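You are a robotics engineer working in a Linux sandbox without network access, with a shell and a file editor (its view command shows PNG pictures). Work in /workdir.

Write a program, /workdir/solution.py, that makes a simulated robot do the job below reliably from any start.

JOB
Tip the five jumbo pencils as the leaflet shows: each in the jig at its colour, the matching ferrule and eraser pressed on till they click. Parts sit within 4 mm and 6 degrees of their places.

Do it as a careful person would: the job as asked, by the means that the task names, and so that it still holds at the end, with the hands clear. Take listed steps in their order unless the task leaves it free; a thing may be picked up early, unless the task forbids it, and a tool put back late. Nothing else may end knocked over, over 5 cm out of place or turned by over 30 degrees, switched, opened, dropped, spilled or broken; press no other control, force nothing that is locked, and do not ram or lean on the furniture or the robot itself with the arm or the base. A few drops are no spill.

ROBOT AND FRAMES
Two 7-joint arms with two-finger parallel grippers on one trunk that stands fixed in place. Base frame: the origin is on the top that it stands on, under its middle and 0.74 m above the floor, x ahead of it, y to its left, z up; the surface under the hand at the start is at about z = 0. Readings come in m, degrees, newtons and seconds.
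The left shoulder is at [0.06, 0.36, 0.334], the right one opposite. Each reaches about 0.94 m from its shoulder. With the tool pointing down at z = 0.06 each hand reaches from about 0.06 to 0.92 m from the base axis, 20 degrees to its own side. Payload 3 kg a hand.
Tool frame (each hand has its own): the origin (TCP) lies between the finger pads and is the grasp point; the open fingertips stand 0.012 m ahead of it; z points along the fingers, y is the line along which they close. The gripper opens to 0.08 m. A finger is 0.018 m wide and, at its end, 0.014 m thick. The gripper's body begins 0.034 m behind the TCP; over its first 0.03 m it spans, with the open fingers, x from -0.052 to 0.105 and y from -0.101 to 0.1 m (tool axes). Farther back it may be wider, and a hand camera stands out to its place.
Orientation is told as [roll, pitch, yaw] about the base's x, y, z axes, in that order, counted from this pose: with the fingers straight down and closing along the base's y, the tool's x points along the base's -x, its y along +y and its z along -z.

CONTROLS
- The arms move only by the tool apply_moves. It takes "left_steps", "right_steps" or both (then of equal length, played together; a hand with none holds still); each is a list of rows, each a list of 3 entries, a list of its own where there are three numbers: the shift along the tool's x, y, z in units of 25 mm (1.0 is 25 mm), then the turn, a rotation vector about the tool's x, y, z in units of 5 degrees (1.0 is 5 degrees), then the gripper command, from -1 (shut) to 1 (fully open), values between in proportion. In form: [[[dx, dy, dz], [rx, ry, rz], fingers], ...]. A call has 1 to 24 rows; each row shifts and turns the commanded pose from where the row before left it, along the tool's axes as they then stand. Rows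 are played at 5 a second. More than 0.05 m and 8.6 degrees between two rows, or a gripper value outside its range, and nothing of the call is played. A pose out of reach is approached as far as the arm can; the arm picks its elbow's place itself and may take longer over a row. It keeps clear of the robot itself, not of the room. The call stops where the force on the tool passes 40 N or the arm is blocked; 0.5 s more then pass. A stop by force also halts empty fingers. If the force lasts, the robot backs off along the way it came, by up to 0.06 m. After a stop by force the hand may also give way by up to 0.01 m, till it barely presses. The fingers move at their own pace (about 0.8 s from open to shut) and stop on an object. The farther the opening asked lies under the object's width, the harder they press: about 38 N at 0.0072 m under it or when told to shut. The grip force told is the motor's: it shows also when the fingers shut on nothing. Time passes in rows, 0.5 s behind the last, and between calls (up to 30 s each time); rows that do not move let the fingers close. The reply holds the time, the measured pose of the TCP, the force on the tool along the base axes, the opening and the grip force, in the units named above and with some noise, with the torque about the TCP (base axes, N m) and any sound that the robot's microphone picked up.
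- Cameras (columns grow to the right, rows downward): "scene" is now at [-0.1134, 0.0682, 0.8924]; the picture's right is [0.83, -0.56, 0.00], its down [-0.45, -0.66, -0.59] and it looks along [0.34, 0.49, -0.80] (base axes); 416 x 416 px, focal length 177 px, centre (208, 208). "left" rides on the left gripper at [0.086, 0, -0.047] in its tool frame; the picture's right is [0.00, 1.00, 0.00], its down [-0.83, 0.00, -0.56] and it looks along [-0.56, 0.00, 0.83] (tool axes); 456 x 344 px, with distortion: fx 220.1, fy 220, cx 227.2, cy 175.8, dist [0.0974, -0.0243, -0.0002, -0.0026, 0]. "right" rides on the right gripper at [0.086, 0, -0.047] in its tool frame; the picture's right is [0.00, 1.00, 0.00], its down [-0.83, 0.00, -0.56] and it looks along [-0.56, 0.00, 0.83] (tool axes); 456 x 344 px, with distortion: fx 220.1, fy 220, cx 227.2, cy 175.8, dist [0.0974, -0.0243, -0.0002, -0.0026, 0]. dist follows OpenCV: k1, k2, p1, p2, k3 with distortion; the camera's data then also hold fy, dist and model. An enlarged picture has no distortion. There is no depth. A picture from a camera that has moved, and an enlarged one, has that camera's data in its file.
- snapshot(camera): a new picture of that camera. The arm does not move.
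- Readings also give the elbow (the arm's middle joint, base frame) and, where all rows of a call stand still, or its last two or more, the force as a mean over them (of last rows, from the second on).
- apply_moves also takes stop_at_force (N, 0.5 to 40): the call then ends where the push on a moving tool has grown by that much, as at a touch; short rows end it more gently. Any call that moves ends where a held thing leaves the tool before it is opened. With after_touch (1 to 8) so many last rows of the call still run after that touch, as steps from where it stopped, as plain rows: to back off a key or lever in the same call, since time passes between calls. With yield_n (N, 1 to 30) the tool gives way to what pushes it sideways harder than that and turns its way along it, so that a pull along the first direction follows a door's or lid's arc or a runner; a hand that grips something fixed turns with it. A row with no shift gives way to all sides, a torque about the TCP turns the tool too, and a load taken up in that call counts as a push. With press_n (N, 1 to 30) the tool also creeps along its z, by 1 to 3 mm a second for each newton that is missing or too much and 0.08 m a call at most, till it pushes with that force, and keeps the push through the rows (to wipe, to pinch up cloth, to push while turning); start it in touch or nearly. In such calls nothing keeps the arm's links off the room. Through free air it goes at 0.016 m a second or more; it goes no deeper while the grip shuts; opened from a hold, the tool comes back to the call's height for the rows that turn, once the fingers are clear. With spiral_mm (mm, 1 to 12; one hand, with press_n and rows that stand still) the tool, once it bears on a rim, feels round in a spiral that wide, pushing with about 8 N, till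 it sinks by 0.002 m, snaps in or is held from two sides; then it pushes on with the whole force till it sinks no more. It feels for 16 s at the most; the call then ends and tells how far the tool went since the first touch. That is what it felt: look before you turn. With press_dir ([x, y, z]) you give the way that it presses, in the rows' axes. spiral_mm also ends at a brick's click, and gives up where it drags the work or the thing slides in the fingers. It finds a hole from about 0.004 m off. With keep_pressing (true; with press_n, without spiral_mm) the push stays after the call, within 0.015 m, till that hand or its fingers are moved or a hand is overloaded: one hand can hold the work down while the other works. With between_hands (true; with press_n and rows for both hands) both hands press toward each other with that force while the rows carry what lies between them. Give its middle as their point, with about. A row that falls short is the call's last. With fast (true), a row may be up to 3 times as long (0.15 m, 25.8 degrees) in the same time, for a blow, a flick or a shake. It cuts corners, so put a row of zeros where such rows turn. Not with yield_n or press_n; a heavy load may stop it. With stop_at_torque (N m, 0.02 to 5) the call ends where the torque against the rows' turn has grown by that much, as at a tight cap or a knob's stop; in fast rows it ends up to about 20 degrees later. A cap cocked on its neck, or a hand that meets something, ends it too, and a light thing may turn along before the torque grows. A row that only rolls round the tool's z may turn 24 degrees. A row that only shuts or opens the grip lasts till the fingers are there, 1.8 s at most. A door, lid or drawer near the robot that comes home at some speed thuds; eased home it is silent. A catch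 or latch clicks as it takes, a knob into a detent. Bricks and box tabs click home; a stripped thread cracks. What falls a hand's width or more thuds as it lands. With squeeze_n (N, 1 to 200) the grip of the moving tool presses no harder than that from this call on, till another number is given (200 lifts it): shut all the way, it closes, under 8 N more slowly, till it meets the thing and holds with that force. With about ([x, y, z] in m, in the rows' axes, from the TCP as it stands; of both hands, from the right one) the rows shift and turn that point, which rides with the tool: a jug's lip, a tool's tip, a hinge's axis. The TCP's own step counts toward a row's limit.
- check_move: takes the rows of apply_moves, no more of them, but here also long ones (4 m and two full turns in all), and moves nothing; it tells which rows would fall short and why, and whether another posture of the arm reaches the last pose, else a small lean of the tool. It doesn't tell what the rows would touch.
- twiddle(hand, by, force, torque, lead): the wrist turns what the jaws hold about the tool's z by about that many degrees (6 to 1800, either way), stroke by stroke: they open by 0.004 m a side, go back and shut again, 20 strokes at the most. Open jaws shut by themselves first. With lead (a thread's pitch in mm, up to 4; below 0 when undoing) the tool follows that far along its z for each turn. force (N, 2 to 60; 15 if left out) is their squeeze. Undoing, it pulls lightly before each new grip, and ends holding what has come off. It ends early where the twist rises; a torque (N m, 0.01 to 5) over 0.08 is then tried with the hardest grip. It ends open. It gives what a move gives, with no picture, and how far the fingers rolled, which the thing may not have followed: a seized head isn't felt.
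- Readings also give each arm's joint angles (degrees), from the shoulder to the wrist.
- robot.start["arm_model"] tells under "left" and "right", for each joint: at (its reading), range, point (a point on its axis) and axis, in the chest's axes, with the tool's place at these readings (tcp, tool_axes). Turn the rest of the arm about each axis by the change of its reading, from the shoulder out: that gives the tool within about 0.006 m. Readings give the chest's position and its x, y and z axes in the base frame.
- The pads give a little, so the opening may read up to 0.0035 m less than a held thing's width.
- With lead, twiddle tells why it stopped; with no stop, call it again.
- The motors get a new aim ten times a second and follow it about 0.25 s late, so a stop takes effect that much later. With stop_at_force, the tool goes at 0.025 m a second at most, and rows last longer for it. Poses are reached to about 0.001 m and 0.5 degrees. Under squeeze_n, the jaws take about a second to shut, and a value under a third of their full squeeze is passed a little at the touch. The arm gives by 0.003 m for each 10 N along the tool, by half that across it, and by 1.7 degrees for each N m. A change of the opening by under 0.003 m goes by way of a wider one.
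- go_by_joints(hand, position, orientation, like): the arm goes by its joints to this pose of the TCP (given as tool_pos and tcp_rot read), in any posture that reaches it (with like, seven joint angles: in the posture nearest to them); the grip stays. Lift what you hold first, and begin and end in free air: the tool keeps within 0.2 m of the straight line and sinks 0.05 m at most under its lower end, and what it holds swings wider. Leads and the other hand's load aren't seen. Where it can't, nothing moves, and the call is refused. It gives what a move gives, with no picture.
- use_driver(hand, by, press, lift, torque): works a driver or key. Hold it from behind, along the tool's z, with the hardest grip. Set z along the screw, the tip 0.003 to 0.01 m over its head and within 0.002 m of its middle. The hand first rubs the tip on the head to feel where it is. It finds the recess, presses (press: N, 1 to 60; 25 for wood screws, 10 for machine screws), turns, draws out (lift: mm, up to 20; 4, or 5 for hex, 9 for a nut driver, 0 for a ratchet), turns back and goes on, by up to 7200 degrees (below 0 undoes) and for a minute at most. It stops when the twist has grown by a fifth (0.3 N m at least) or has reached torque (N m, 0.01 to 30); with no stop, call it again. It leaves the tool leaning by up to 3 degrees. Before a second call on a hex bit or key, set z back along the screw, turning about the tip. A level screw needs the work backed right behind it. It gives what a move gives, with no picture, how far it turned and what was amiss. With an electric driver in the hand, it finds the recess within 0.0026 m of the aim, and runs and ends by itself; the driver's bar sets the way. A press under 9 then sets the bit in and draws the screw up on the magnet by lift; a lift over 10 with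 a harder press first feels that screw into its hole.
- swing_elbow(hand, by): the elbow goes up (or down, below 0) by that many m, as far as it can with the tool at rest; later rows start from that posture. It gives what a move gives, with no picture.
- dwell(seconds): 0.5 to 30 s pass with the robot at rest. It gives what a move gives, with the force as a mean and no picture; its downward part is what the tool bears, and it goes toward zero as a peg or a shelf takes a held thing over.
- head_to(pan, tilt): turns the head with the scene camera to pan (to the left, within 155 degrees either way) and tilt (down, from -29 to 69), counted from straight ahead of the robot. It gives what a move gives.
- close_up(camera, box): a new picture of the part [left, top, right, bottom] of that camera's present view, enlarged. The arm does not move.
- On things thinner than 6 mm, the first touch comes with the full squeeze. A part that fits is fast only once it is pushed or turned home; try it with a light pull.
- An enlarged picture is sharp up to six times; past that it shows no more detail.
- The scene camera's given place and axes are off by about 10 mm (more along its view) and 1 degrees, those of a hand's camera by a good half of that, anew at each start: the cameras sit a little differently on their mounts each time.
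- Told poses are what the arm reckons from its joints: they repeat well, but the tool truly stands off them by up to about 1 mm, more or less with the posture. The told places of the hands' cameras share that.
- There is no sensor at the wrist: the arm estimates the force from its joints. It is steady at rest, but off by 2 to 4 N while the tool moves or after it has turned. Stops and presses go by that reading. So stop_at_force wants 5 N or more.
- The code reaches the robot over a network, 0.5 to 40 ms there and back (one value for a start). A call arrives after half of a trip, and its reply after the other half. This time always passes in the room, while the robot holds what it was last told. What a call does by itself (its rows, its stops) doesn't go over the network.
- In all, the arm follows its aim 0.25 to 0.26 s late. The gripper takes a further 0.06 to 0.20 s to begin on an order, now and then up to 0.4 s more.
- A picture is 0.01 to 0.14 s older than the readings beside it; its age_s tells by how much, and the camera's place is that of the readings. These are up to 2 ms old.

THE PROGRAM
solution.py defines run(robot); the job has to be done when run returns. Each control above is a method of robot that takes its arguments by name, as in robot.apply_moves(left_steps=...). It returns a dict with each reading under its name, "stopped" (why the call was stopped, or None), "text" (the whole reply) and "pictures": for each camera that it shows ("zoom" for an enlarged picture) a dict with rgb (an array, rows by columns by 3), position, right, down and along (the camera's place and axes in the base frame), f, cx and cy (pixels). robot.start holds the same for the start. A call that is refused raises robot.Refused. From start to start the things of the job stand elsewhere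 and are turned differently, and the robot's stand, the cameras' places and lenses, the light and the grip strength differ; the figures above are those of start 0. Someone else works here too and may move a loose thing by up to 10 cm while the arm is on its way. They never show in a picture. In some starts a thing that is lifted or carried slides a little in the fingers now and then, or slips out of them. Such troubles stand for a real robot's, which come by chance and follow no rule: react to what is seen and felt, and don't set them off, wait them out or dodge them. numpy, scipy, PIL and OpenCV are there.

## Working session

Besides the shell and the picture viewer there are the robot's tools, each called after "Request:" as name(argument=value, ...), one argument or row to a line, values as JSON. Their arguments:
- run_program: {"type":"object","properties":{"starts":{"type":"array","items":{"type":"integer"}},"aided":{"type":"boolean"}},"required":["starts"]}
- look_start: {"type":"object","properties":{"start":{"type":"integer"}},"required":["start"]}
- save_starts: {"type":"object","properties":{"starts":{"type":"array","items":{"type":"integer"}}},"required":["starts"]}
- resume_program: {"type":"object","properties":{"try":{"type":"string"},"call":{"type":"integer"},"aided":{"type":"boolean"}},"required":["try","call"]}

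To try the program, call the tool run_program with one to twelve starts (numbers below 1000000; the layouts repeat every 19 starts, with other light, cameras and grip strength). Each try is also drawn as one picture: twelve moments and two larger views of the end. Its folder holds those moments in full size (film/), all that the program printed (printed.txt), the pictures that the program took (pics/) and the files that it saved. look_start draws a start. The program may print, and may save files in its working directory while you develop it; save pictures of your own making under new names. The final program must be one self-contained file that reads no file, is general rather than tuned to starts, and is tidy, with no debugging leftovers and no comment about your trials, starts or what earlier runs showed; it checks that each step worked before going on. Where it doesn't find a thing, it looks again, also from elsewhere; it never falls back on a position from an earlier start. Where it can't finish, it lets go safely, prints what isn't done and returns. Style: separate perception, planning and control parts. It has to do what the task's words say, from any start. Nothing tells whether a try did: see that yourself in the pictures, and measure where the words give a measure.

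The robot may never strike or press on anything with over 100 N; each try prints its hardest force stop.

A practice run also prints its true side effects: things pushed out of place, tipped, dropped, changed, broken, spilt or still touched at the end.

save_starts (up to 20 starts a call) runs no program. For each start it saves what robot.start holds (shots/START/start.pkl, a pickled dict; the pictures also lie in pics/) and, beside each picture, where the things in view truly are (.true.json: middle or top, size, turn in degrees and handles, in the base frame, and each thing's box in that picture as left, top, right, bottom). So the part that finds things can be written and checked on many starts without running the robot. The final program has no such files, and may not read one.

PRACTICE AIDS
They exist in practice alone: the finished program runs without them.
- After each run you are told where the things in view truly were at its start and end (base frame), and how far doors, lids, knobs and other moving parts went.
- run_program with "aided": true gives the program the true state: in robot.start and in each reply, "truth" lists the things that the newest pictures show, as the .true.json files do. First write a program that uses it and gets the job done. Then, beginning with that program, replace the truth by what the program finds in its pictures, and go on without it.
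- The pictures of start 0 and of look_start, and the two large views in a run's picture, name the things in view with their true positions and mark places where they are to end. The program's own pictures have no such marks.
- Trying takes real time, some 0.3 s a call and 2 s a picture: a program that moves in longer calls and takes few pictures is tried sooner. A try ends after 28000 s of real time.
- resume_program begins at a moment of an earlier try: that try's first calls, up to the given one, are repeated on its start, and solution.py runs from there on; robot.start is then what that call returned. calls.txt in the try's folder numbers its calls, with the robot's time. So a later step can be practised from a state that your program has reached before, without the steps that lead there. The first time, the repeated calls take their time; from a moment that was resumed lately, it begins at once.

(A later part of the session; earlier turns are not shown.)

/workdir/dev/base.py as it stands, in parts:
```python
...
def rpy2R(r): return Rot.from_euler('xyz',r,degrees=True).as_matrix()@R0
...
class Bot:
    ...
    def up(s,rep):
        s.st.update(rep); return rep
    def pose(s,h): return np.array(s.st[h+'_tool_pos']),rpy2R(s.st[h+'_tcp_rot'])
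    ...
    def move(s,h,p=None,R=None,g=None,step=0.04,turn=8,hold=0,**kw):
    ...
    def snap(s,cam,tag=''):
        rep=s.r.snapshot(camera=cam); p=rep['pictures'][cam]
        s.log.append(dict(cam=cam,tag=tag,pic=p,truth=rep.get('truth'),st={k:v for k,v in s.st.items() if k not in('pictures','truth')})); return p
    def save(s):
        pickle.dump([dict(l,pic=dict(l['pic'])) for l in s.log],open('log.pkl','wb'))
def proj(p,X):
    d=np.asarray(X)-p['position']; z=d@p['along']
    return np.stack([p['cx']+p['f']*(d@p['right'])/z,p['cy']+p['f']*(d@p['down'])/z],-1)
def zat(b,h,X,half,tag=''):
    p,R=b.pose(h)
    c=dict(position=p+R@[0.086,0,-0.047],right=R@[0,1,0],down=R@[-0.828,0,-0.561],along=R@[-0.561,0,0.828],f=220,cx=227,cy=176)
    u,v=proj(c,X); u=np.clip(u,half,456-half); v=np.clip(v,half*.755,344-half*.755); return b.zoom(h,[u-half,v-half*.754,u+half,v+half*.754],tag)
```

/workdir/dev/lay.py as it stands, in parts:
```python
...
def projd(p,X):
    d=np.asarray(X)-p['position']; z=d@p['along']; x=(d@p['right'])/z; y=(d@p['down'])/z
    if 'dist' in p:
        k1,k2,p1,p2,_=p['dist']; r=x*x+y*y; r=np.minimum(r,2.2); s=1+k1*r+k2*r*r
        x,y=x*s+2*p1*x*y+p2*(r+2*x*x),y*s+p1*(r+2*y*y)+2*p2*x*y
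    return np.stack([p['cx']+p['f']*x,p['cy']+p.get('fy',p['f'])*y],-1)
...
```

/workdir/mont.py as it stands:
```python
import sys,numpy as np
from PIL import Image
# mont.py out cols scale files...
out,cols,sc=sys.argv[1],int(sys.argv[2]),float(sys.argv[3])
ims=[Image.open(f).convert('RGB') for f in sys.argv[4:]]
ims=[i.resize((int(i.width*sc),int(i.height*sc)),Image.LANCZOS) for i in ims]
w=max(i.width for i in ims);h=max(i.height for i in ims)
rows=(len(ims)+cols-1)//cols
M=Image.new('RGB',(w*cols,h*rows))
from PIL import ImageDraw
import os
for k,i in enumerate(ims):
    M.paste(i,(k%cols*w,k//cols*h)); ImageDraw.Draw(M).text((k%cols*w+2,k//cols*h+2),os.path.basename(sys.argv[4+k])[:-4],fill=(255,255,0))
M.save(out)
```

Request:
run_program(
  starts=[1],
  aided=true,
)

```text
start 1: the program ran to its end; ended at 60 s after 59 calls; force stops 0; side effects: none; picture: runs/009_start1/film.png
truly, at the start (base frame, m): jumbo pencil middle [0.379, 0.249, 0.077], turned -81.0 degrees; jumbo pencil middle [0.255, 0.23, 0.077], turned -56.0 degrees; jumbo pencil middle [0.421, 0.256, 0.077], turned -31.0 degrees; jumbo pencil middle [0.296, 0.236, 0.077], turned -6.0 degrees; jumbo pencil middle [0.338, 0.243, 0.077], turned 19.0 degrees; ferrule middle [0.381, -0.125, 0.009], turned -88.0 degrees; ferrule middle [0.425, -0.293, 0.009], turned -144.0 degrees; eraser plug middle [0.441, -0.241, 0.011], turned 57.0 degrees; leaflet middle [0.61, 0.077, 0.133], turned -88.0 degrees; rusty cutter middle [0.39, -0.37, 0.021], turned -90.0 degrees; rusty cutter middle [0.39, -0.43, 0.021], turned -90.0 degrees; tip board middle [0.305, -0.205, 0.006], turned -90.0 degrees; cutter board middle [0.27, -0.4, 0.012], turned -90.0 degrees; leaflet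 middle [0.609, -0.57, 0.133], turned -90.0 degrees; jumbo pencil block middle [0.338, 0.243, 0.016], turned -81.0 degrees
truly, at the end (base frame, m): jumbo pencil middle [0.379, 0.249, 0.077], turned -81.0 degrees; jumbo pencil middle [0.255, 0.23, 0.077], turned -56.0 degrees; jumbo pencil middle [0.421, 0.256, 0.077], turned -31.0 degrees; jumbo pencil middle [0.296, 0.236, 0.077], turned -6.0 degrees; jumbo pencil middle [0.338, 0.243, 0.077], turned 19.0 degrees; ferrule middle [0.263, -0.183, 0.017], turned -90.0 degrees; eraser plug middle [0.409, 0.071, 0.011], turned 115.0 degrees; eraser plug middle [0.119, -0.181, 0.011], turned 151.0 degrees; ferrule middle [0.238, -0.118, 0.009], turned -160.0 degrees; tip board middle [0.305, -0.205, 0.006], turned -90.0 degrees; cutter board middle [0.27, -0.4, 0.012], turned -90.0 degrees; jumbo pencil block middle [0.338, 0.243, 0.016], turned -81.0 degrees; leaflet middle [0.61, 0.077, 0.133], turned -88.0 degrees
.077], 'size': [0.014, 0.012, 0.138], 'yaw': -81.0, 'tilt': 0, 'foot_top_z': [0.008, 0.146]}, {'name': 'jumbo pencil', 'centre': [0.255, 0.23, 0.077], 'size': [0.014, 0.012, 0.138], 'yaw': -56.0, 'tilt': 0, 'foot_top_z': [0.008, 0.146]}, {'name': 'jumbo pencil', 'centre': [0.421, 0.256, 0.077], 'size': [0.014, 0.012, 0.138], 'yaw': -31.0, 'tilt': 0, 'foot_top_z': [0.008, 0.146]}, {'name': 'jumbo pencil', 'centre': [0.296, 0.236, 0.077], 'size': [0.014, 0.012, 0.138], 'yaw': -6.0, 'tilt': 0, 'foot_top_z': [0.008, 0.146]}, {'name': 'jumbo pencil', 'centre': [0.338, 0.243, 0.077], 'size': [0.014, 0.012, 0.138], 'yaw': 19.0, 'tilt': 0, 'foot_top_z': [0.008, 0.146]}, {'name': 'eraser plug', 'centre': [0.409, 0.071, 0.011], 'size': [0.011, 0.011, 0.021], 'yaw': 115.0, 'tilt': 0, 'foot_top_z': [0.0, 0.021]}, {'name':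 'ferrule', 'centre': [0.381, -0.125, 0.009], 'size': [0.014, 0.014, 0.018], 'yaw': -88.0, 'tilt': 0, 'foot_top_z': [0.0, 0.018]}, {'name': 'ferrule', 'centre': [0.425, -0.293, 0.009], 'size': [0.014, 0.014, 0.018], 'yaw': -144.0, 'tilt': 0, 'foot_top_z': [0.0, 0.018]}, {'name': 'eraser plug', 'centre': [0.441, -0.241, 0.011], 'size': [0.011, 0.011, 0.021], 'yaw': 57.0, 'tilt': 0, 'foot_top_z': [0.0, 0.021]}, {'name': 'jumbo pencil block', 'centre': [0.338, 0.243, 0.016], 'size': [0.06, 0.216, 0.032], 'yaw': -81.0, 'tilt': 0, 'foot_top_z': [0.0, 0.032]}, {'name': 'tip board', 'centre': [0.305, -0.205, 0.006], 'size': [0.09, 0.216, 0.012], 'yaw': -90.0, 'tilt': 0, 'foot_top_z': [0.0, 0.012]}, {'name': 'leaflet', 'centre': [0.61, 0.077, 0.133], 'size': [0.42, 0.193, 0.265], 'yaw': -88.0, 'tilt': 0, 'foot_top_z': [0.0, 0.265]}, {'name': 'rusty cutter', 'centre': [0.39, -0.37, 0.021], 'size': [0.018, 0.018, 0.042], 'yaw': -90.0, 'tilt': 0, 'foot_top_z': [0.0, 0.042]}, {'name': 'rusty cutter', 'centre': [0.39, -0.43, 0.021], 'size': [0.018, 0.018, 0.042], 'yaw': -90.0, 'tilt': 0, 'foot_top_z': [0.0, 0.042]}, {'name': 'bell housing', 'centre': [0.4, -0.72, 0.034], 'size': [0.066, 0.066, 0.068], 'yaw': -90.0, 'tilt': 0, 'foot_top_z': [0.0, 0.068]}, {'name': 'cutter board', 'centre': [0.27, -0.4, 0.012], 'size': [0.11, 0.05, 0.024], 'yaw': -90.0, 'tilt': 0, 'foot_top_z': [0.0, 0.024]}], 'pictures': {}}
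time: 50.2
left_tool_pos: [0.3005, 0.1002, 0.3001]
left_tcp_rot: [0.0, 0.0, -149.9]
left_force: [-1.0, 0.1, -1.2]
left_torque: [-0.12, 0.21, 0.47]
left_opening: 0.0801
left_gripper_force: 0.0
left_joint angles: [52.7, -32.9, -5.3, 155.3, -3.4, 57.6, -99.9]
lef
```

```bash
cd /workdir; d=$(ls -d runs/* | tail -1); sed -n 11,30p $d/printed.txt; python3 mont.py pics/m.png 3 1 $(ls $d/pics/*.png | grep -v 000_ | sed -n '11p;14,20p') && echo ok
```

```text
[0.3605, 0.0193, 0.0951] [0.0, 0.1, 0.1] [27.8, 12.5, 19.0, 145.9, -10.5, 22.7, 56.2]
[0, 0, 0] 32.8 [0.3605, 0.0193, 0.095] [0.0, 0.1, 0.1] [-1.2, 0.7, 1.2]
[0, 0, 0] 33.5 [0.3605, 0.0193, 0.095] [0.0, 0.1, 0.1] [-1.1, 0.7, 1.4]
[0.3, 0, 0] 34.3 [0.3605, 0.0193, 0.095] [0.0, 0.1, 0.1] [-0.8, 0.7, 1.5]
[0.3, 0, 0] 35.0 [0.3605, 0.0193, 0.095] [0.0, 0.1, 0.1] [-0.7, 0.6, 1.5]
[0.3, 0, 0] 35.7 [0.3593, 0.0192, 0.095] [0.0, 0.1, 0.1] [-0.8, -0.2, 1.7]
[0.3, 0, 0] 36.4 [0.3593, 0.0192, 0.095] [0.0, 0.1, 0.1] [-0.5, 0.2, 2.0]
[-0.3, 0, 0] 37.1 [0.3593, 0.0192, 0.095] [0.0, 0.1, 0.1] [-0.7, 0.3, 1.7]
[-0.3, 0, 0] 37.9 [0.3593, 0.0192, 0.095] [0.0, 0.1, 0.1] [-0.8, 0.6, 1.9]
[-0.3, 0, 0] 38.6 [0.3605, 0.0193, 0.095] [0.0, 0.1, 0.1] [-1.3, 0.1, 2.4]
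[0, 0.3, 0] 39.3 [0.3605, 0.0203, 0.095] [0.0, 0.1, 0.1] [-1.6, -0.5, 1.3]
[0, 0.3, 0] 40.0 [0.3605, 0.0203, 0.095] [0.0, 0.1, 0.1] [-1.8, -0.5, 1.4]
[0, 0.3, 0] 40.8 [0.3605, 0.0203, 0.095] [0.0, 0.1, 0.1] [-1.8, -0.5, 1.5]
[0, -1, 0] 41.5 [0.3605, 0.0192, 0.0948] [0.0, 0.1, 0.1] [-1.2, -1.2, 1.7]
[0, 0, 1] 42.2 [0.3605, 0.0193, 0.0936] [0.0, 0.1, 0.1] [-1.5, -0.8, 2.0]
[0, 0, -1] 42.9 [0.3605, 0.0193, 0.0947] [0.0, 0.1, 0.1] [-1.0, 0.5, 3.1]
[0, 0, 0] 43.6 [0.3605, 0.0194, 0.0946] [0.0, 0.1, 0.1] [-1.0, 0.7, 3.0]
[0, 0, 10] 44.4 [0.3605, 0.0191, 0.0849] [0.0, 0.1, 0.0] [-0.3, -0.6, 1.7]
[0, 0, -10] 45.1 [0.3602, 0.0192, 0.0945] [0.0, 0.1, 0.1] [-1.6, 0.1, 0.9]
[0, 0, 0] 45.8 [0.3603, 0.0192, 0.0944] [0.0, 0.1, 0.1] [-1.4, 0.0, 0.9]
ok
```

View /workdir/pics/m.png

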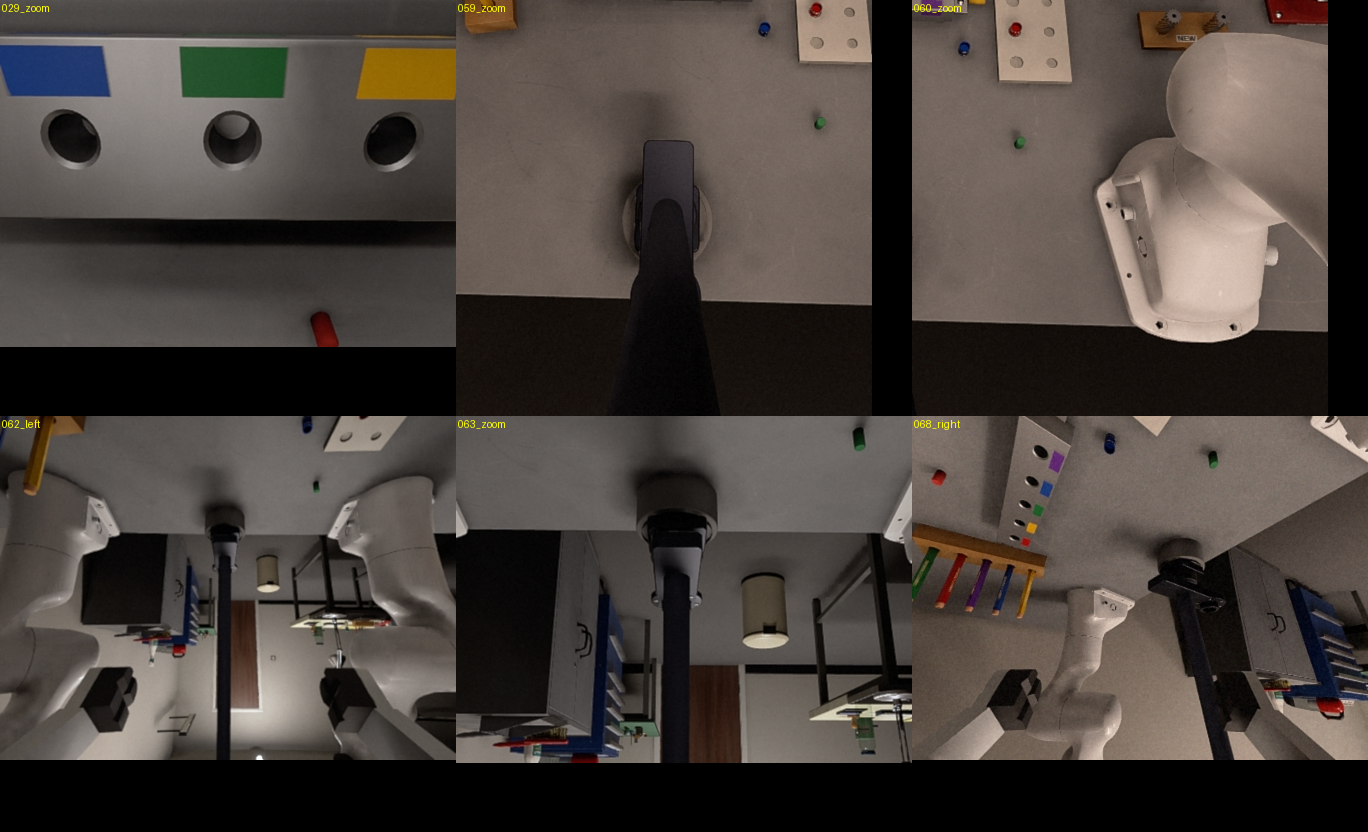

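```bash
cd /workdir; d=$(ls -d runs/* | tail -1); sed -n 31,33p $d/printed.txt | sed "s/'truth.*//" | cut -c1-900; cat > dev/e5.py <<'E'
def run(robot):
    b=Bot(robot); h='left'
    b.move(h,[0.4,0.05,0.3]); b.move(h,[0.31,0.02,0.16])
    f=open('o.txt','w')
    def seq(name,ds,**kw):
        p0=b.pose(h)[0]; out=[]
        for d in ds:
            d=np.atleast_2d(d)
            rep=b.up(robot.apply_moves(left_steps=[[[x/25 for x in e],[0,0,0],1] for e in d.tolist()],**kw))
            out.append('(%.1f %.1f %.1f)'%tuple((b.pose(h)[0]-p0)*1000*[-1,1,-1]))
        print(name,' '.join(out),file=f)
    seq('x.2',[[0.2,0,0]]*12+[[-0.2,0,0]]*12)
    seq('y.2',[[0,0.2,0]]*10)
    seq('far',[[[0,0,-4],[0.3,0,4]]]*8)
    seq('1.5',[[0,1.5,0],[0,-1.7,0],[0,2.3,0],[0,-2.6,0],[0.3,0,3],[0,0.3,-3],[-0.5,0,3],[0,-0.5,-3]])
    seq('still',[[0,0,0]]*3)
    seq('saf',[[0.3,0,0]]*6,stop_at_force=10)
    seq('multi',[[[0.1,0,0]]*3+[[0,0,0]]*4]*6)
    f.close()
E
cat dev/base.py dev/e5.py > solution.py
```

```text
{'stopped': None, 'text': "left hand would fall short: row 1, 2 (row 1: the arm would meet the robot's body; short by 0.004 m and 0.0 degrees; another posture of the arm reaches the last pose)", 'left hand would fall short': "row 1, 2 (row 1: the arm would meet the robot's body; short by 0.004 m and 0.0 degrees; another posture of the arm reaches the last pose)", 
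{'stopped': None, 'text': 'every row is in reach', 'every row is in reach': '', 
{'stopped': None, 'text': 'left hand would fall short: row 2 (row 2: the arm is stretched; short by 0.293 m and 0.0 degrees; no clear posture reaches the last pose from here)', 'left hand would fall short': 'row 2 (row 2: the arm is stretched; short by 0.293 m and 0.0 degrees; no clear posture reaches the last pose from here)', 
```

Request:
run_program(
  starts=[13],
  aided=true,
)

```text
start 13: the program ran to its end; ended at 60 s after 67 calls; force stops 0; side effects: none; picture: runs/010_start13/film.png
truly, at the start (base frame, m): leaflet middle [0.506, 0.145, 0.133], turned -84.0 degrees; leaflet middle [0.609, -0.57, 0.133], turned -90.0 degrees; tip board middle [0.305, -0.205, 0.006], turned -90.0 degrees
truly, at the end (base frame, m): leaflet middle [0.506, 0.145, 0.133], turned -84.0 degrees; tip board middle [0.305, -0.205, 0.006], turned -90.0 degrees; jumbo pencil block middle [0.218, 0.239, 0.016], turned -60.0 degrees; leaflet middle [0.609, -0.57, 0.133], turned -90.0 degrees; cutter board middle [0.27, -0.4, 0.012], turned -90.0 degrees
```

```bash
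cd /workdir; d=$(ls -d runs/* | tail -1); cat $d/o.txt
```

```text
x.2 (-0.3 0.2 -0.4) (-0.3 0.2 -0.4) (-0.3 0.2 -0.4) (0.5 0.4 -0.3) (0.3 0.4 -0.2) (0.3 0.4 -0.3) (1.5 0.4 -0.2) (1.4 0.4 -0.2) (1.5 0.4 -0.2) (1.5 0.4 -0.2) (1.5 0.4 -0.2) (1.5 0.4 -0.2) (1.5 0.4 -0.2) (1.5 0.4 -0.2) (1.4 0.4 -0.2) (1.4 0.4 -0.2) (1.4 0.4 -0.2) (1.4 0.4 -0.2) (0.3 0.3 -0.1) (0.4 0.4 -0.1) (0.4 0.4 -0.1) (0.4 0.4 -0.1) (0.4 0.4 -0.1) (-0.6 0.4 -0.0)
y.2 (0.1 0.0 -0.0) (0.1 0.0 -0.0) (0.1 0.7 -0.1) (0.2 0.6 -0.0) (0.2 0.6 -0.0) (0.2 0.6 -0.0) (-0.0 1.5 0.2) (-0.0 1.5 0.2) (-0.0 1.5 0.2) (-0.0 1.5 0.2)
far (1.0 -0.1 -0.3) (1.0 -0.1 -0.2) (1.1 -0.1 -0.0) (1.2 -0.1 -0.5) (2.0 0.1 -0.6) (2.0 0.3 -0.9) (2.1 0.3 -0.7) (3.1 0.2 0.3)
1.5 (-0.2 1.9 -0.8) (0.1 -0.3 -0.3) (-0.3 2.2 -0.2) (-0.1 -0.1 -0.2) (0.2 -0.4 2.5) (-0.1 -0.3 -0.2) (-0.2 0.6 2.0) (-0.1 -0.7 -0.1)
still (-0.0 0.0 -0.1) (-0.0 0.0 -0.1) (-0.0 0.0 -0.1)
saf (-0.0 0.0 -0.0) (-0.0 0.0 -0.0) (-0.0 0.0 -0.0) (0.8 0.6 -0.3) (0.7 0.5 -0.4) (1.7 0.5 -0.5)
multi (-0.0 0.0 -0.0) (-0.0 0.0 -0.0) (-0.0 0.0 -0.0) (0.7 0.3 -0.0) (0.7 0.3 -0.0) (0.9 -0.8 0.1)
```

```bash
cd /workdir; cat > dev/col.py <<'E'
import pickle,glob,numpy as np,cv2,sys
sys.path.insert(0,'dev')
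from lay import projd
L=pickle.load(open('dev/layouts.pkl','rb'))
def wb(im):
    x=im.reshape(-1,3)[::7].astype(float); v=x.mean(1); x=x[(v>35)&(x.max(1)<245)]
    c=x/x.mean(1,keepdims=True); g=np.median(c,0)
    g=np.median(c[np.abs(c-g).max(1)<0.1],0); return g
rows=[]
for s in range(19):
    log=pickle.load(open(glob.glob(f'runs/00[67]_start{s}/log.pkl')[0],'rb'))
    if s<4: print(s,[(l['cam'][0],np.round(wb(l['pic']['rgb'])[[0,2]],2).tolist()) for l in log])
    tiles=[]
    for t in L[s]:
        if t['name'] not in('ferrule','eraser plug'): continue
        for want in ('hand','scene'):
          tile=np.zeros((72,72,3),np.uint8)
          for l in log:
            p=l['pic']
            if 'dist' in p or (l['cam']=='scene')!=(want=='scene'): continue
            u,v=projd(p,t['centre']).astype(int)
            r=18 if want=='hand' else 24
            if r<u<p['rgb'].shape[1]-r and r<v<p['rgb'].shape[0]-r:
                tile=cv2.resize(np.clip(p['rgb']/wb(p['rgb']),0,255).astype(np.uint8)[v-r:v+r,u-r:u+r],(72,72),interpolation=cv2.INTER_CUBIC);break
          tiles.append(tile)
    tiles+= [tile*0]*(20-len(tiles)); rows.append(np.hstack(tiles[::2]+tiles[1::2]))
cv2.imwrite('pics/m.png',np.vstack(rows[:12])[...,::-1])
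log=pickle.load(open('runs/005_start1/log.pkl','rb'));print([(l['cam'][0],np.round(wb(l['pic']['rgb'])[[0,2]],2).tolist()) for l in log])
E
python3 dev/col.py
```

```text
0 [('r', [1.12, 0.87]), ('r', [1.12, 0.87]), ('r', [1.13, 0.87]), ('l', [1.09, 0.91]), ('l', [1.08, 0.92]), ('l', [1.1, 0.9]), ('l', [1.09, 0.92]), ('l', [1.08, 0.92]), ('l', [1.11, 0.89]), ('s', [1.12, 0.87]), ('s', [1.09, 0.9]), ('s', [1.1, 0.9]), ('r', [1.13, 0.87]), ('r', [1.12, 0.88]), ('r', [1.13, 0.86])]
1 [('r', [1.11, 0.9]), ('r', [1.11, 0.91]), ('r', [1.12, 0.9]), ('l', [1.05, 0.95]), ('l', [1.04, 0.96]), ('l', [1.07, 0.93]), ('l', [1.06, 0.94]), ('l', [1.06, 0.95]), ('l', [1.06, 0.94]), ('s', [1.13, 0.89]), ('s', [1.12, 0.9]), ('s', [1.12, 0.9]), ('r', [1.11, 0.9]), ('r', [1.11, 0.91]), ('r', [1.11, 0.9])]
2 [('r', [1.11, 0.87]), ('r', [1.11, 0.87]), ('r', [1.12, 0.86]), ('l', [1.11, 0.86]), ('l', [1.1, 0.88]), ('l', [1.12, 0.85]), ('l', [1.12, 0.86]), ('l', [1.11, 0.87]), ('l', [1.12, 0.86]), ('s', [1.11, 0.87]), ('s', [1.11, 0.88]), ('s', [1.11, 0.88]), ('r', [1.12, 0.86]), ('r', [1.11, 0.87]), ('r', [1.12, 0.86])]
3 [('r', [1.09, 0.9]), ('r', [1.09, 0.9]), ('r', [1.11, 0.89]), ('l', [1.11, 0.88]), ('l', [1.09, 0.9]), ('l', [1.12, 0.87]), ('l', [1.11, 0.87]), ('l', [1.1, 0.88]), ('l', [1.12, 0.87]), ('s', [1.1, 0.9]), ('s', [1.09, 0.9]), ('s', [1.09, 0.9]), ('r', [1.1, 0.9]), ('r', [1.09, 0.9]), ('r', [1.1, 0.9])]
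[('l', [1.06, 0.94]), ('l', [1.11, 0.89]), ('l', [1.06, 0.94]), ('l', [1.05, 0.94]), ('r', [1.12, 0.9]), ('r', [1.1, 0.91]), ('r', [1.11, 0.9]), ('r', [1.11, 0.9]), ('r', [1.12, 0.89]), ('r', [1.1, 0.92]), ('l', [1.06, 0.95]), ('l', [1.04, 0.97]), ('l', [1.36, 0.63])]
```

View /workdir/pics/m.png

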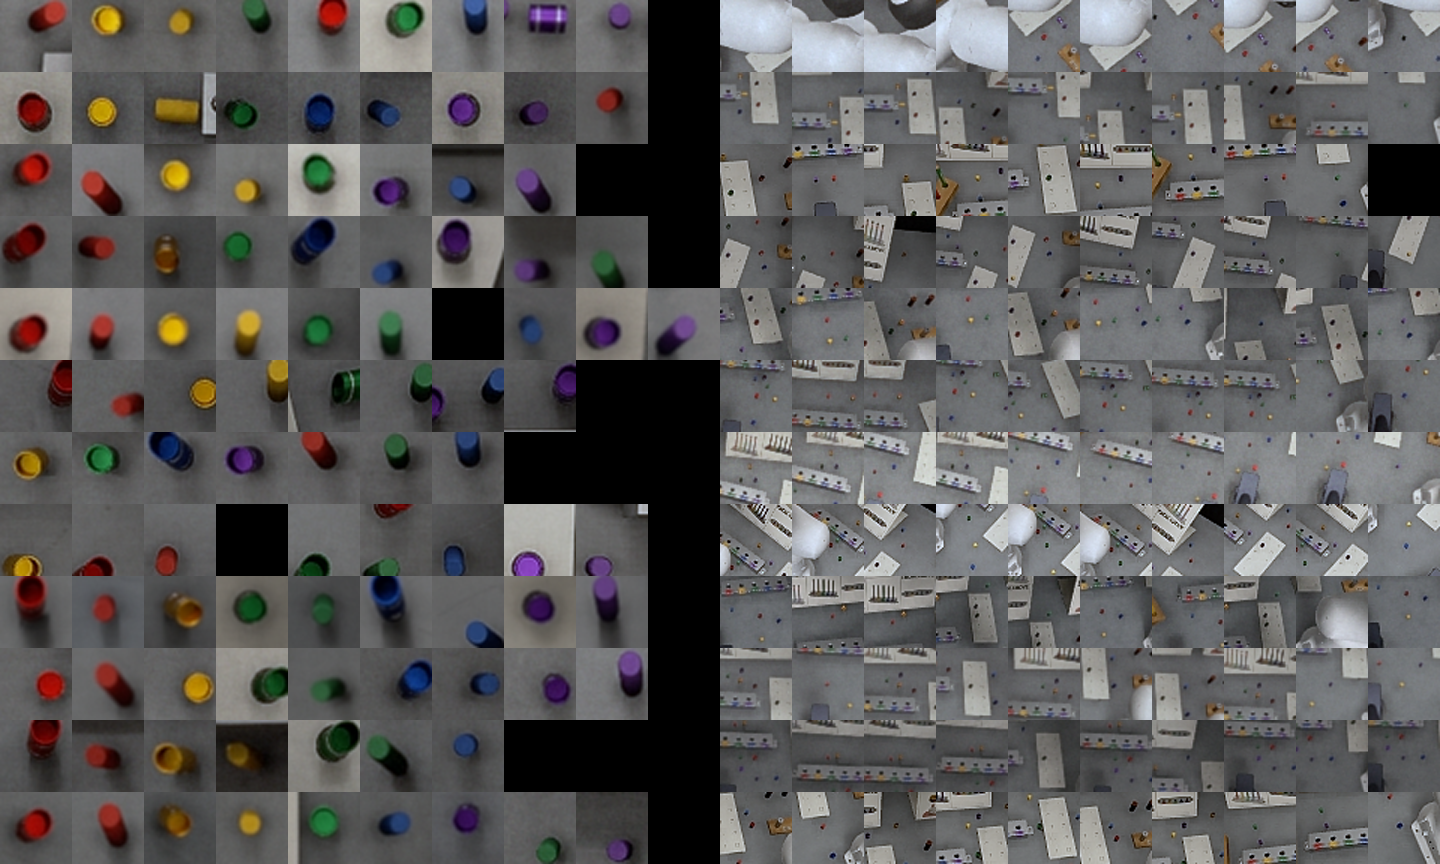

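```bash
cd /workdir; cat > dev/jig1.py <<'E'
exec(open('dev/base.py').read())
from scipy.optimize import least_squares
log=[l for l in pickle.load(open('runs/009_start1/log.pkl','rb')) if l['tag']=='cal' and 'dist' not in l['pic']]
g=np.array([1.05,1,0.95])
HUE=[2,45,135,220,280]
def ray(p,uv): return p['along']+np.outer((uv[:,0]+.5-p['cx'])/p['f'],p['right'])+np.outer((uv[:,1]+.5-p['cy'])/p['f'],p['down'])
def ortho(p,c,hx,hy,s,z):
    X,Y=np.meshgrid(np.arange(-hx,hx,s)+c[0],np.arange(-hy,hy,s)+c[1],indexing='ij')
    uv=(proj(p,np.stack([X,Y,0*X+z],-1))-.5).astype(np.float32)
    return cv2.remap(p['rgb'],uv[...,0],uv[...,1],cv2.INTER_CUBIC),X,Y
obs=[]
for i,l in enumerate(log):
    p=l['pic']; R=rpy2R(l['st']['left_tcp_rot']); print(np.round(R.T@(p['position']-l['st']['left_tool_pos']),4),np.round(R.T@p['right'],4),np.round(R.T@p['along'],4),p['f'],p['cx'],p['cy'])
    im,X,Y=ortho(p,[0.31,0.02],0.06,0.14,0.0002,0.04)
    hsv=cv2.cvtColor((im/g/255).astype(np.float32),cv2.COLOR_RGB2HSV)
    for k,hh in enumerate(HUE):
        m=((abs((hsv[...,0]-hh+180)%360-180)<22)&(hsv[...,1]>0.4)).astype(np.uint8)
        for c in cv2.findContours(m,cv2.RETR_EXTERNAL,cv2.CHAIN_APPROX_NONE)[0]:
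            (u,v),(w,h),a=r=cv2.minAreaRect(c)
            if 120<max(w,h)<160 and 50<min(w,h)<75 and cv2.contourArea(c)>0.9*w*h:
                M=cv2.moments(c); u,v=M['m10']/M['m00'],M['m01']/M['m00']
                P=np.array([X[0,0]+v*.0002,Y[0,0]+u*.0002,0.04]); 
                cs=proj(p,P+np.array([[a,b,0] for a in(-.008,.008) for b in(-.016,.016)]))
                if cs.min()>0 and (cs<[456,344]).all(): obs.append((i,k,proj(p,P)))
def cam(i,x):
    p=log[i]['pic']; C=np.stack([p['right'],p['down'],p['along']],1); C2=C@Rot.from_rotvec(x[3:6]).as_matrix()
    return dict(p,position=p['position']+C@x[:3],right=C2[:,0],down=C2[:,1],along=C2[:,2])
def pt(k,x): return np.array([x[6]-np.sin(x[9])*(2-k)*x[10],x[7]+(2-k)*x[10],x[8]])
def res(x): return np.concatenate([(proj(cam(i,x),pt(k,x))-uv)/log[i]['pic']['f']*np.linalg.norm(pt(k,x)-log[i]['pic']['position'])*1000 for i,k,uv in obs])
r=least_squares(res,[0]*6+[0.3,0.02,0.04,0,0.045],loss='soft_l1',f_scale=0.3); x=r.x
print(np.round(x,5)); print([(i,k,*np.round(e,2).tolist()) for (i,k,_),e in zip(obs,r.fun.reshape(-1,2)) if k==2])
outs=[]
for i in (0,4,10,9):
    im,X,Y=ortho(cam(i,x),[x[6]+0.015,x[7]+0.06],0.035,0.09,0.0002,x[8]); im=im.copy()
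    for a in range(-20,50,5): v=int((a+20)*5); cv2.line(im,(0,v),(12,v),(0,255,255)); cv2.putText(im,str(a),(14,v+4),0,0.35,(255,255,0))
    for a in range(-30,150,5): u=int((a+30)*5); cv2.line(im,(u,0),(u,12),(0,255,255)); cv2.putText(im,str(a),(u-6,24),0,0.3,(255,255,0))
    outs.append(im)
cv2.imwrite('pics/m.png',np.vstack([np.hstack(outs[:2]),np.hstack(outs[2:])])[...,::-1])
E
python3 dev/jig1.py
```

```text
[ 0.085   0.0001 -0.0467] [-3.e-04  1.e+00  1.e-03] [-0.5612 -0.0009  0.8277] 347.9 227.4 241.0
[ 0.0853 -0.0007 -0.0468] [4.e-04 1.e+00 4.e-04] [-5.611e-01 -1.000e-04  8.277e-01] 371.5 225.5 243.3
[ 0.0853  0.0009 -0.0468] [-3.0000e-04  1.0001e+00  2.2000e-03] [-0.5632 -0.0019  0.8264] 371.5 227.7 243.6
[ 0.0861  0.0012 -0.0468] [-6.e-04  1.e+00  9.e-04] [-0.5637 -0.0011  0.826 ] 371.5 227.3 244.6
[ 0.0868  0.0003 -0.0469] [ 6.0e-04  1.0e+00 -1.8e-03] [-0.5637  0.0017  0.8259] 371.5 227.3 244.8
[ 0.0856  0.001  -0.0468] [-5.0e-04  1.0e+00  1.1e-03] [-0.5639 -0.0012  0.8259] 371.5 227.7 244.4
[ 0.0847 -0.0003 -0.0465] [-5.0e-04  1.0e+00  1.2e-03] [-0.5611 -0.0013  0.8277] 348.2 228.2 266.0
[ 0.0849 -0.0004 -0.0466] [-8.0e-04  1.0e+00  1.1e-03] [-0.5613 -0.0014  0.8276] 352.8 326.1 266.9
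[ 0.0849 -0.     -0.0467] [-1.e-04  1.e+00  5.e-04] [-5.614e-01 -4.000e-04  8.275e-01] 351.2 126.7 266.6
[ 0.0845 -0.0002 -0.0471] [-5.0e-04  1.0e+00  1.1e-03] [-0.5621 -0.0012  0.8271] 345.5 228.8 194.2
[ 0.085  -0.0005 -0.0467] [-5.e-04  1.e+00  6.e-04] [-0.5616 -0.0009  0.8274] 348.3 224.9 265.0
[-0.00159  0.00103  0.00178 -0.00672  0.00417 -0.00597  0.28774  0.01966
  0.03559  0.00093  0.04788]
[(0, 2, -0.1, 0.06), (1, 2, -0.04, 0.0), (2, 2, -0.09, 0.1), (3, 2, -0.02, -0.03), (5, 2, -0.0, -0.21), (7, 2, 0.23, 0.06), (8, 2, 0.08, -0.06), (9, 2, -0.06, 0.03), (10, 2, 0.27, -0.1)]
```

View /workdir/pics/m.png

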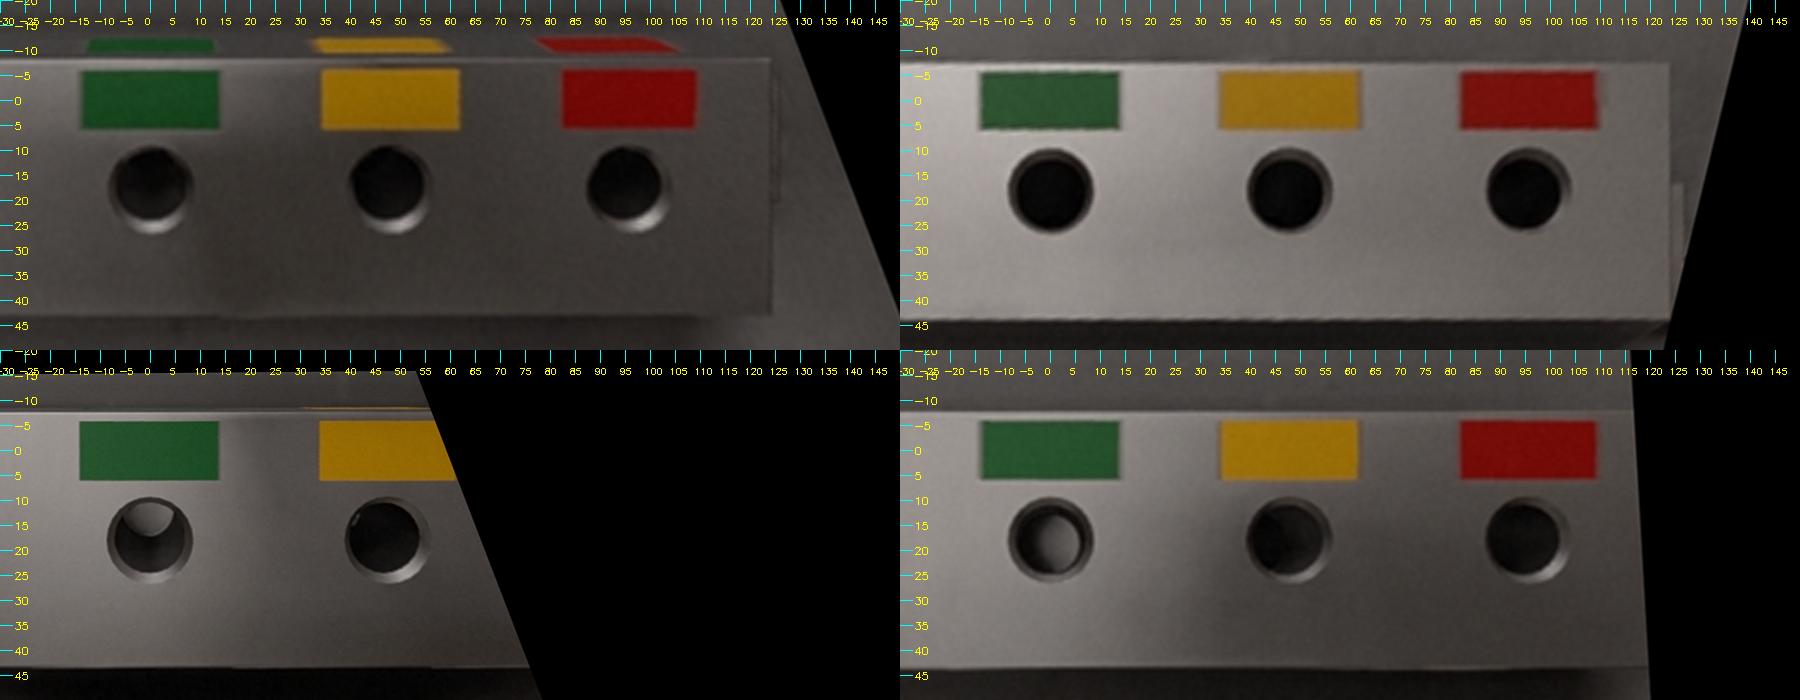

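```bash
cd /workdir; cat > dev/e6.py <<'E'
def run(robot):
    b=Bot(robot); h='left'; f=open('o.txt','w')
    base=set(robot.start)
    def say(tag,near=None):
        s=b.last if hasattr(b,'last') else b.st
        extra=[l for l in s['text'].split('\n') if l.split(':')[0] not in base and 'joints allow' not in l]
        print(tag,s['time'],s[h+'_tool_pos'],s[h+'_tcp_rot'],'F',s[h+'_force'],s[h+'_opening'],s[h+'_gripper_force'],s['stopped'],extra,file=f,flush=True)
    def look(X,half=40):
        zat(b,h,X,half); tr=b.log[-1]['truth']; tr=tr['things'] if isinstance(tr,dict) else tr
        print('   ',[(t['name'],t['centre'],t['tilt'],t['foot_top_z']) for t in tr if np.hypot(*(np.array(t['centre'])-X)[:2])<0.02],file=f,flush=True)
    def fine(p):
        b.move(h,p,[0,0,0],hold=1)
        for _ in range(2):
            if abs(b.pose(h)[0]-p).max()>0.00055: b.move(h,p,[0,0,0],hold=1)
    def press(n,rows=10,**kw): b.up(robot.apply_moves(left_steps=[[[0,0,0],[0,0,0],b.grip[h]]]*rows,press_n=n,**kw)); say('press%d'%n)
    H=np.array([0.3048,-0.0763,0]); Z=np.array([0,0,1.])
    b.move('right',[0.3,-0.65,0.4]); b.move(h,[0.338,0.243,0.35],g=-0.3); fine([0.337,0.243,0.17]); fine([0.337,0.243,0.125])
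    b.move(h,g=-1,hold=3); say('grip'); b.move(h,[0.337,0.243,0.29],step=0.015); say('lift'); b.snap(h)
    b.move(h,H+0.29*Z); fine(H+0.158*Z); look(H+0.036*Z)
    b.move(h,H+0.11*Z,step=0.004,stop_at_force=8); say('down'); press(10); look(H+0.036*Z)
    b.move(h,g=-0.3,hold=3); say('open'); b.move(h,H+0.18*Z); look(H+0.14*Z,30)
    for name,P,zt,zh in(('ferrule',[0.346,-0.183,0],0.026+0.002,0.166),('eraser',[0.329,-0.322,0],0.021+0.002,0.178)):
        P=np.array(P)
        b.move(h,H+0.22*Z); b.move(h,P+0.22*Z); fine(P+0.06*Z) ; fine(P+zt*Z); look(P+(zt-.01)*Z)
        b.move(h,g=-1,hold=3); say('grip '+name); b.move(h,P+0.21*Z); b.move(h,H+0.21*Z); fine(H+zh*Z); say('hover'); look(H+(zh-0.02)*Z,45)
        for n in (3,6,10,15,20,25,30): press(n,8)
        look(H+(zh-0.03)*Z,45)
        b.move(h,g=-0.3,hold=3); say('open'); b.move(h,H+0.19*Z); look(H+0.15*Z,35)
    b.save()
E
cat dev/base.py dev/e6.py > solution.py
```

```text
(no output)
```

Request:
run_program(
  starts=[1],
  aided=true,
)

```text
start 1: the program ran to its end; ended at 91 s after 67 calls; force stops 0; side effects: none; picture: runs/011_start1/film.png
truly, at the start (base frame, m): jumbo pencil middle [0.379, 0.249, 0.077], turned -81.0 degrees; jumbo pencil middle [0.255, 0.23, 0.077], turned -56.0 degrees; jumbo pencil middle [0.421, 0.256, 0.077], turned -31.0 degrees; jumbo pencil middle [0.296, 0.236, 0.077], turned -6.0 degrees; jumbo pencil middle [0.338, 0.243, 0.077], turned 19.0 degrees; ferrule middle [0.381, -0.125, 0.009], turned -88.0 degrees; ferrule middle [0.425, -0.293, 0.009], turned -144.0 degrees; eraser plug middle [0.441, -0.241, 0.011], turned 57.0 degrees; leaflet middle [0.61, 0.077, 0.133], turned -88.0 degrees; rusty cutter middle [0.39, -0.37, 0.021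], turned -90.0 degrees; rusty cutter middle [0.39, -0.43, 0.021], turned -90.0 degrees; tip board middle [0.305, -0.205, 0.006], turned -90.0 degrees; cutter board middle [0.27, -0.4, 0.012], turned -90.0 degrees; leaflet middle [0.609, -0.57, 0.133], turned -90.0 degrees; jumbo pencil block middle [0.338, 0.243, 0.016], turned -81.0 degrees
truly, at the end (base frame, m): jumbo pencil middle [0.379, 0.249, 0.077], turned -81.0 degrees; jumbo pencil middle [0.255, 0.23, 0.077], turned -56.0 degrees; jumbo pencil middle [0.421, 0.256, 0.077], turned -31.0 degrees; jumbo pencil middle [0.296, 0.236, 0.077], turned -6.0 degrees; jumbo pencil middle [0.305, -0.076, 0.075], turned 14.0 degrees; eraser plug middle [0.409, 0.071, 0.011], turned 115.0 degrees; ferrule middle [0.425, -0.293, 0.009], turned -144.0 degrees; eraser plug middle [0.441, -0.241, 0.011], turned 57.0 degrees; ferrule middle [0.305, -0.076, 0.145], turned -91.0 degrees; eraser plug middle [0.305, -0.076, 0.156], turned 83.0 degrees; tip board middle [0.305, -0.205, 0.006], turned -90.0 degrees; new cutter middle [0.27, -0.37, 0.033], turned -90.0 degrees; rusty cutter middle [0.39, -0.37, 0.021], turned -90.0 degrees; leaflet middle [0.61, 0.077, 0.133], turned -88.0 degrees; jumbo pencil block middle [0.338, 0.243, 0.016], turned -81.0 degrees; cutter board middle [0.27, -0.4, 0.012], turned -90.0 degrees
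STOP stopped in row 12 (left hand): the force on the tool changed by as much as was asked; the commanded pose now lies on the row's line, as far along as the tool got
```

```bash
cd /workdir; d=$(ls -d runs/* | tail -1); cat $d/o.txt; python3 mont.py pics/m.png 4 0.9 $(ls $d/pics/*.png | grep -v 000_ ) && echo ok
```

```text
grip 13.2 [0.3367, 0.243, 0.1252] [0.1, -0.2, 0.0] F [-1.4, 1.0, 1.9] 0.0128 32.8 None ['left_mean force: [-1.57, 0.86, 1.98]', 'right_mean force: [1.08, -0.57, 0.22]']
lift 15.9 [0.3368, 0.2424, 0.2902] [0.0, -0.2, 0.1] F [-0.9, 0.1, 1.4] 0.0128 32.0 None []
    [('jumbo pencil', [0.306, -0.077, 0.11], 0, [0.041, 0.179])]
down 23.7 [0.3051, -0.0766, 0.123] [0.1, -0.2, 0.0] F [0.1, -0.2, 0.3] 0.0128 32.0 stopped in row 12 (left hand): the force on the tool changed by as much as was asked; the commanded pose now lies on the row's line, as far along as the tool got ["stopped in row 12 (left hand): the force on the tool changed by as much as was asked; the commanded pose now lies on the row's line, as far along as the tool got"]
press10 26.2 [0.3056, -0.077, 0.1228] [0.0, -0.3, 0.1] F [-1.4, 1.0, 10.2] 0.0128 32.0 None ['left_mean force: [-0.96, 0.63, 9.7]', 'right_mean force: [0.06, -1.81, 0.93]']
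    [('jumbo pencil', [0.306, -0.077, 0.075], 1, [0.006, 0.144])]
open 28.6 [0.3056, -0.077, 0.1229] [0.1, -0.2, 0.0] F [0.0, 1.4, 0.4] 0.0277 0.0 None ['left_mean force: [0.06, 1.26, 0.24]', 'right_mean force: [0.0, -1.77, 0.88]']
    [('jumbo pencil', [0.305, -0.076, 0.075], 0, [0.006, 0.144])]
    [('ferrule', [0.347, -0.183, 0.017], 0, [0.008, 0.026])]
grip ferrule 36.8 [0.3457, -0.1827, 0.0275] [-0.1, 0.0, -0.2] F [2.5, -2.1, 0.2] 0.0129 32.5 None ['left_mean force: [2.45, -2.25, 0.29]', 'right_mean force: [-0.41, -0.47, -1.41]']
hover 40.7 [0.3053, -0.0765, 0.1655] [-0.1, -0.1, 0.2] F [0.4, -0.8, 0.7] 0.0129 31.9 None []
    [('jumbo pencil', [0.305, -0.076, 0.075], 0, [0.006, 0.144]), ('ferrule', [0.307, -0.077, 0.155], 0, [0.146, 0.164])]
press3 42.9 [0.3054, -0.0768, 0.157] [-0.1, -0.1, 0.2] F [1.0, -0.1, 1.8] 0.0129 32.3 None ['left_mean force: [0.81, -1.18, 0.16]', 'right_mean force: [0.94, -1.76, -0.13]']
press6 45.0 [0.3058, -0.0775, 0.1554] [0.0, -0.1, 0.2] F [-0.4, 0.3, 6.7] 0.0129 31.6 None ['left_mean force: [-0.03, 0.01, 5.01]', 'right_mean force: [0.83, -1.38, -0.2]', 'heard: snap']
press10 47.1 [0.3058, -0.0772, 0.1554] [-0.1, -0.1, 0.2] F [1.2, 0.0, 9.5] 0.0129 32.1 None ['left_mean force: [0.75, -0.25, 9.4]', 'right_mean force: [0.74, -1.45, -0.03]']
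press15 49.2 [0.3062, -0.0781, 0.1552] [-0.1, -0.2, 0.1] F [1.3, 1.0, 14.4] 0.0129 31.9 None ['left_mean force: [0.98, 0.91, 14.53]', 'right_mean force: [0.86, -1.68, 0.17]']
press20 51.3 [0.3057, -0.0785, 0.154] [-0.2, -0.4, 0.1] F [0.8, -1.5, 18.9] 0.0129 31.6 None ['left_mean force: [1.2, -0.44, 19.13]', 'right_mean force: [0.79, -1.61, 0.03]']
press25 53.5 [0.3062, -0.0789, 0.1538] [-0.2, -0.5, 0.1] F [0.7, -0.5, 23.0] 0.0129 32.3 None ['left_mean force: [0.34, -0.79, 24.43]', 'right_mean force: [0.95, -1.7, 0.02]']
press30 55.6 [0.3068, -0.0799, 0.1536] [-0.2, -0.5, 0.1] F [0.4, 0.1, 25.2] 0.0129 32.2 None ['left_mean force: [0.28, 1.07, 29.07]', 'right_mean force: [1.27, -1.75, 0.29]']
    [('jumbo pencil', [0.307, -0.078, 0.075], 2, [0.005, 0.144]), ('ferrule', [0.308, -0.08, 0.145], 1, [0.135, 0.154])]
open 58.1 [0.3066, -0.0798, 0.1541] [0.2, -0.4, 0.0] F [0.0, -1.0, -1.0] 0.0281 0.1 None ['left_mean force: [0.06, -1.07, -0.48]', 'right_mean force: [0.93, -1.61, 0.38]']
    [('jumbo pencil', [0.305, -0.076, 0.075], 0, [0.006, 0.144]), ('ferrule', [0.305, -0.076, 0.145], 0, [0.136, 0.154])]
    [('eraser plug', [0.33, -0.322, 0.011], 0, [0.0, 0.021])]
grip eraser 68.6 [0.3298, -0.3225, 0.0229] [-0.3, 0.0, 0.1] F [0.2, -1.7, 0.2] 0.0095 32.3 None ['left_mean force: [0.2, -1.57, 0.24]', 'right_mean force: [-0.09, -1.45, -0.23]']
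hover 73.0 [0.3043, -0.0763, 0.1783] [-0.1, -0.3, 0.0] F [-0.6, 0.4, -0.2] 0.0095 32.4 None []
    [('jumbo pencil', [0.305, -0.076, 0.075], 0, [0.006, 0.144]), ('ferrule', [0.305, -0.076, 0.145], 0, [0.136, 0.154]), ('eraser plug', [0.304, -0.077, 0.166], 1, [0.155, 0.176])]
press3 75.2 [0.304, -0.0767, 0.1694] [-0.1, -0.2, 0.0] F [0.5, -0.3, 1.8] 0.0095 31.8 None ['left_mean force: [0.32, -0.52, 0.07]', 'right_mean force: [0.29, -0.76, -0.53]']
press6 77.3 [0.3046, -0.0764, 0.1676] [-0.1, -0.3, 0.0] F [-1.8, -1.0, 4.7] 0.0097 31.6 None ['left_mean force: [-0.43, -0.28, 4.38]', 'right_mean force: [0.58, -0.58, -0.22]', 'heard: snap']
press10 79.4 [0.3053, -0.077, 0.1675] [-0.2, -0.3, 0.0] F [-0.1, -1.0, 9.6] 0.0097 31.9 None ['left_mean force: [-0.53, -1.07, 9.72]', 'right_mean force: [0.73, -0.83, 0.21]']
press15 81.5 [0.3054, -0.0773, 0.1673] [-0.2, -0.4, 0.0] F [0.4, -1.5, 15.0] 0.0097 32.0 None ['left_mean force: [0.32, -1.3, 14.54]', 'right_mean force: [0.61, -0.8, 0.33]']
press20 83.7 [0.3058, -0.0781, 0.1671] [-0.1, -0.2, 0.0] F [1.1, -1.8, 18.6] 0.0097 32.3 None ['left_mean force: [0.86, -1.94, 19.56]', 'right_mean force: [0.64, -0.7, 0.41]']
press25 85.8 [0.3063, -0.0787, 0.166] [-0.1, -0.3, 0.0] F [-0.4, 0.3, 24.1] 0.0099 32.6 None ['left_mean force: [0.4, -0.5, 23.74]', 'right_mean force: [0.63, -0.87, 0.47]']
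press30 87.9 [0.3061, -0.0792, 0.1659] [-0.1, -0.4, 0.0] F [-1.6, -0.6, 29.6] 0.0099 31.7 None ['left_mean force: [-0.87, 0.02, 29.41]', 'right_mean force: [0.53, -0.94, 0.64]']
    [('jumbo pencil', [0.306, -0.078, 0.075], 1, [0.005, 0.144]), ('ferrule', [0.306, -0.079, 0.145], 1, [0.135, 0.154]), ('eraser plug', [0.306, -0.079, 0.156], 0, [0.145, 0.166])]
open 90.4 [0.306, -0.0791, 0.1664] [0.0, -0.3, 0.0] F [0.1, -0.5, -0.8] 0.0279 0.2 None ['left_mean force: [0.47, -0.24, -0.51]', 'right_mean force: [0.31, -0.95, -0.07]']
    [('jumbo pencil', [0.305, -0.076, 0.075], 0, [0.006, 0.144]), ('ferrule', [0.305, -0.076, 0.145], 0, [0.136, 0.154]), ('eraser plug', [0.305, -0.076, 0.156], 0, [0.146, 0.167])]
ok
```

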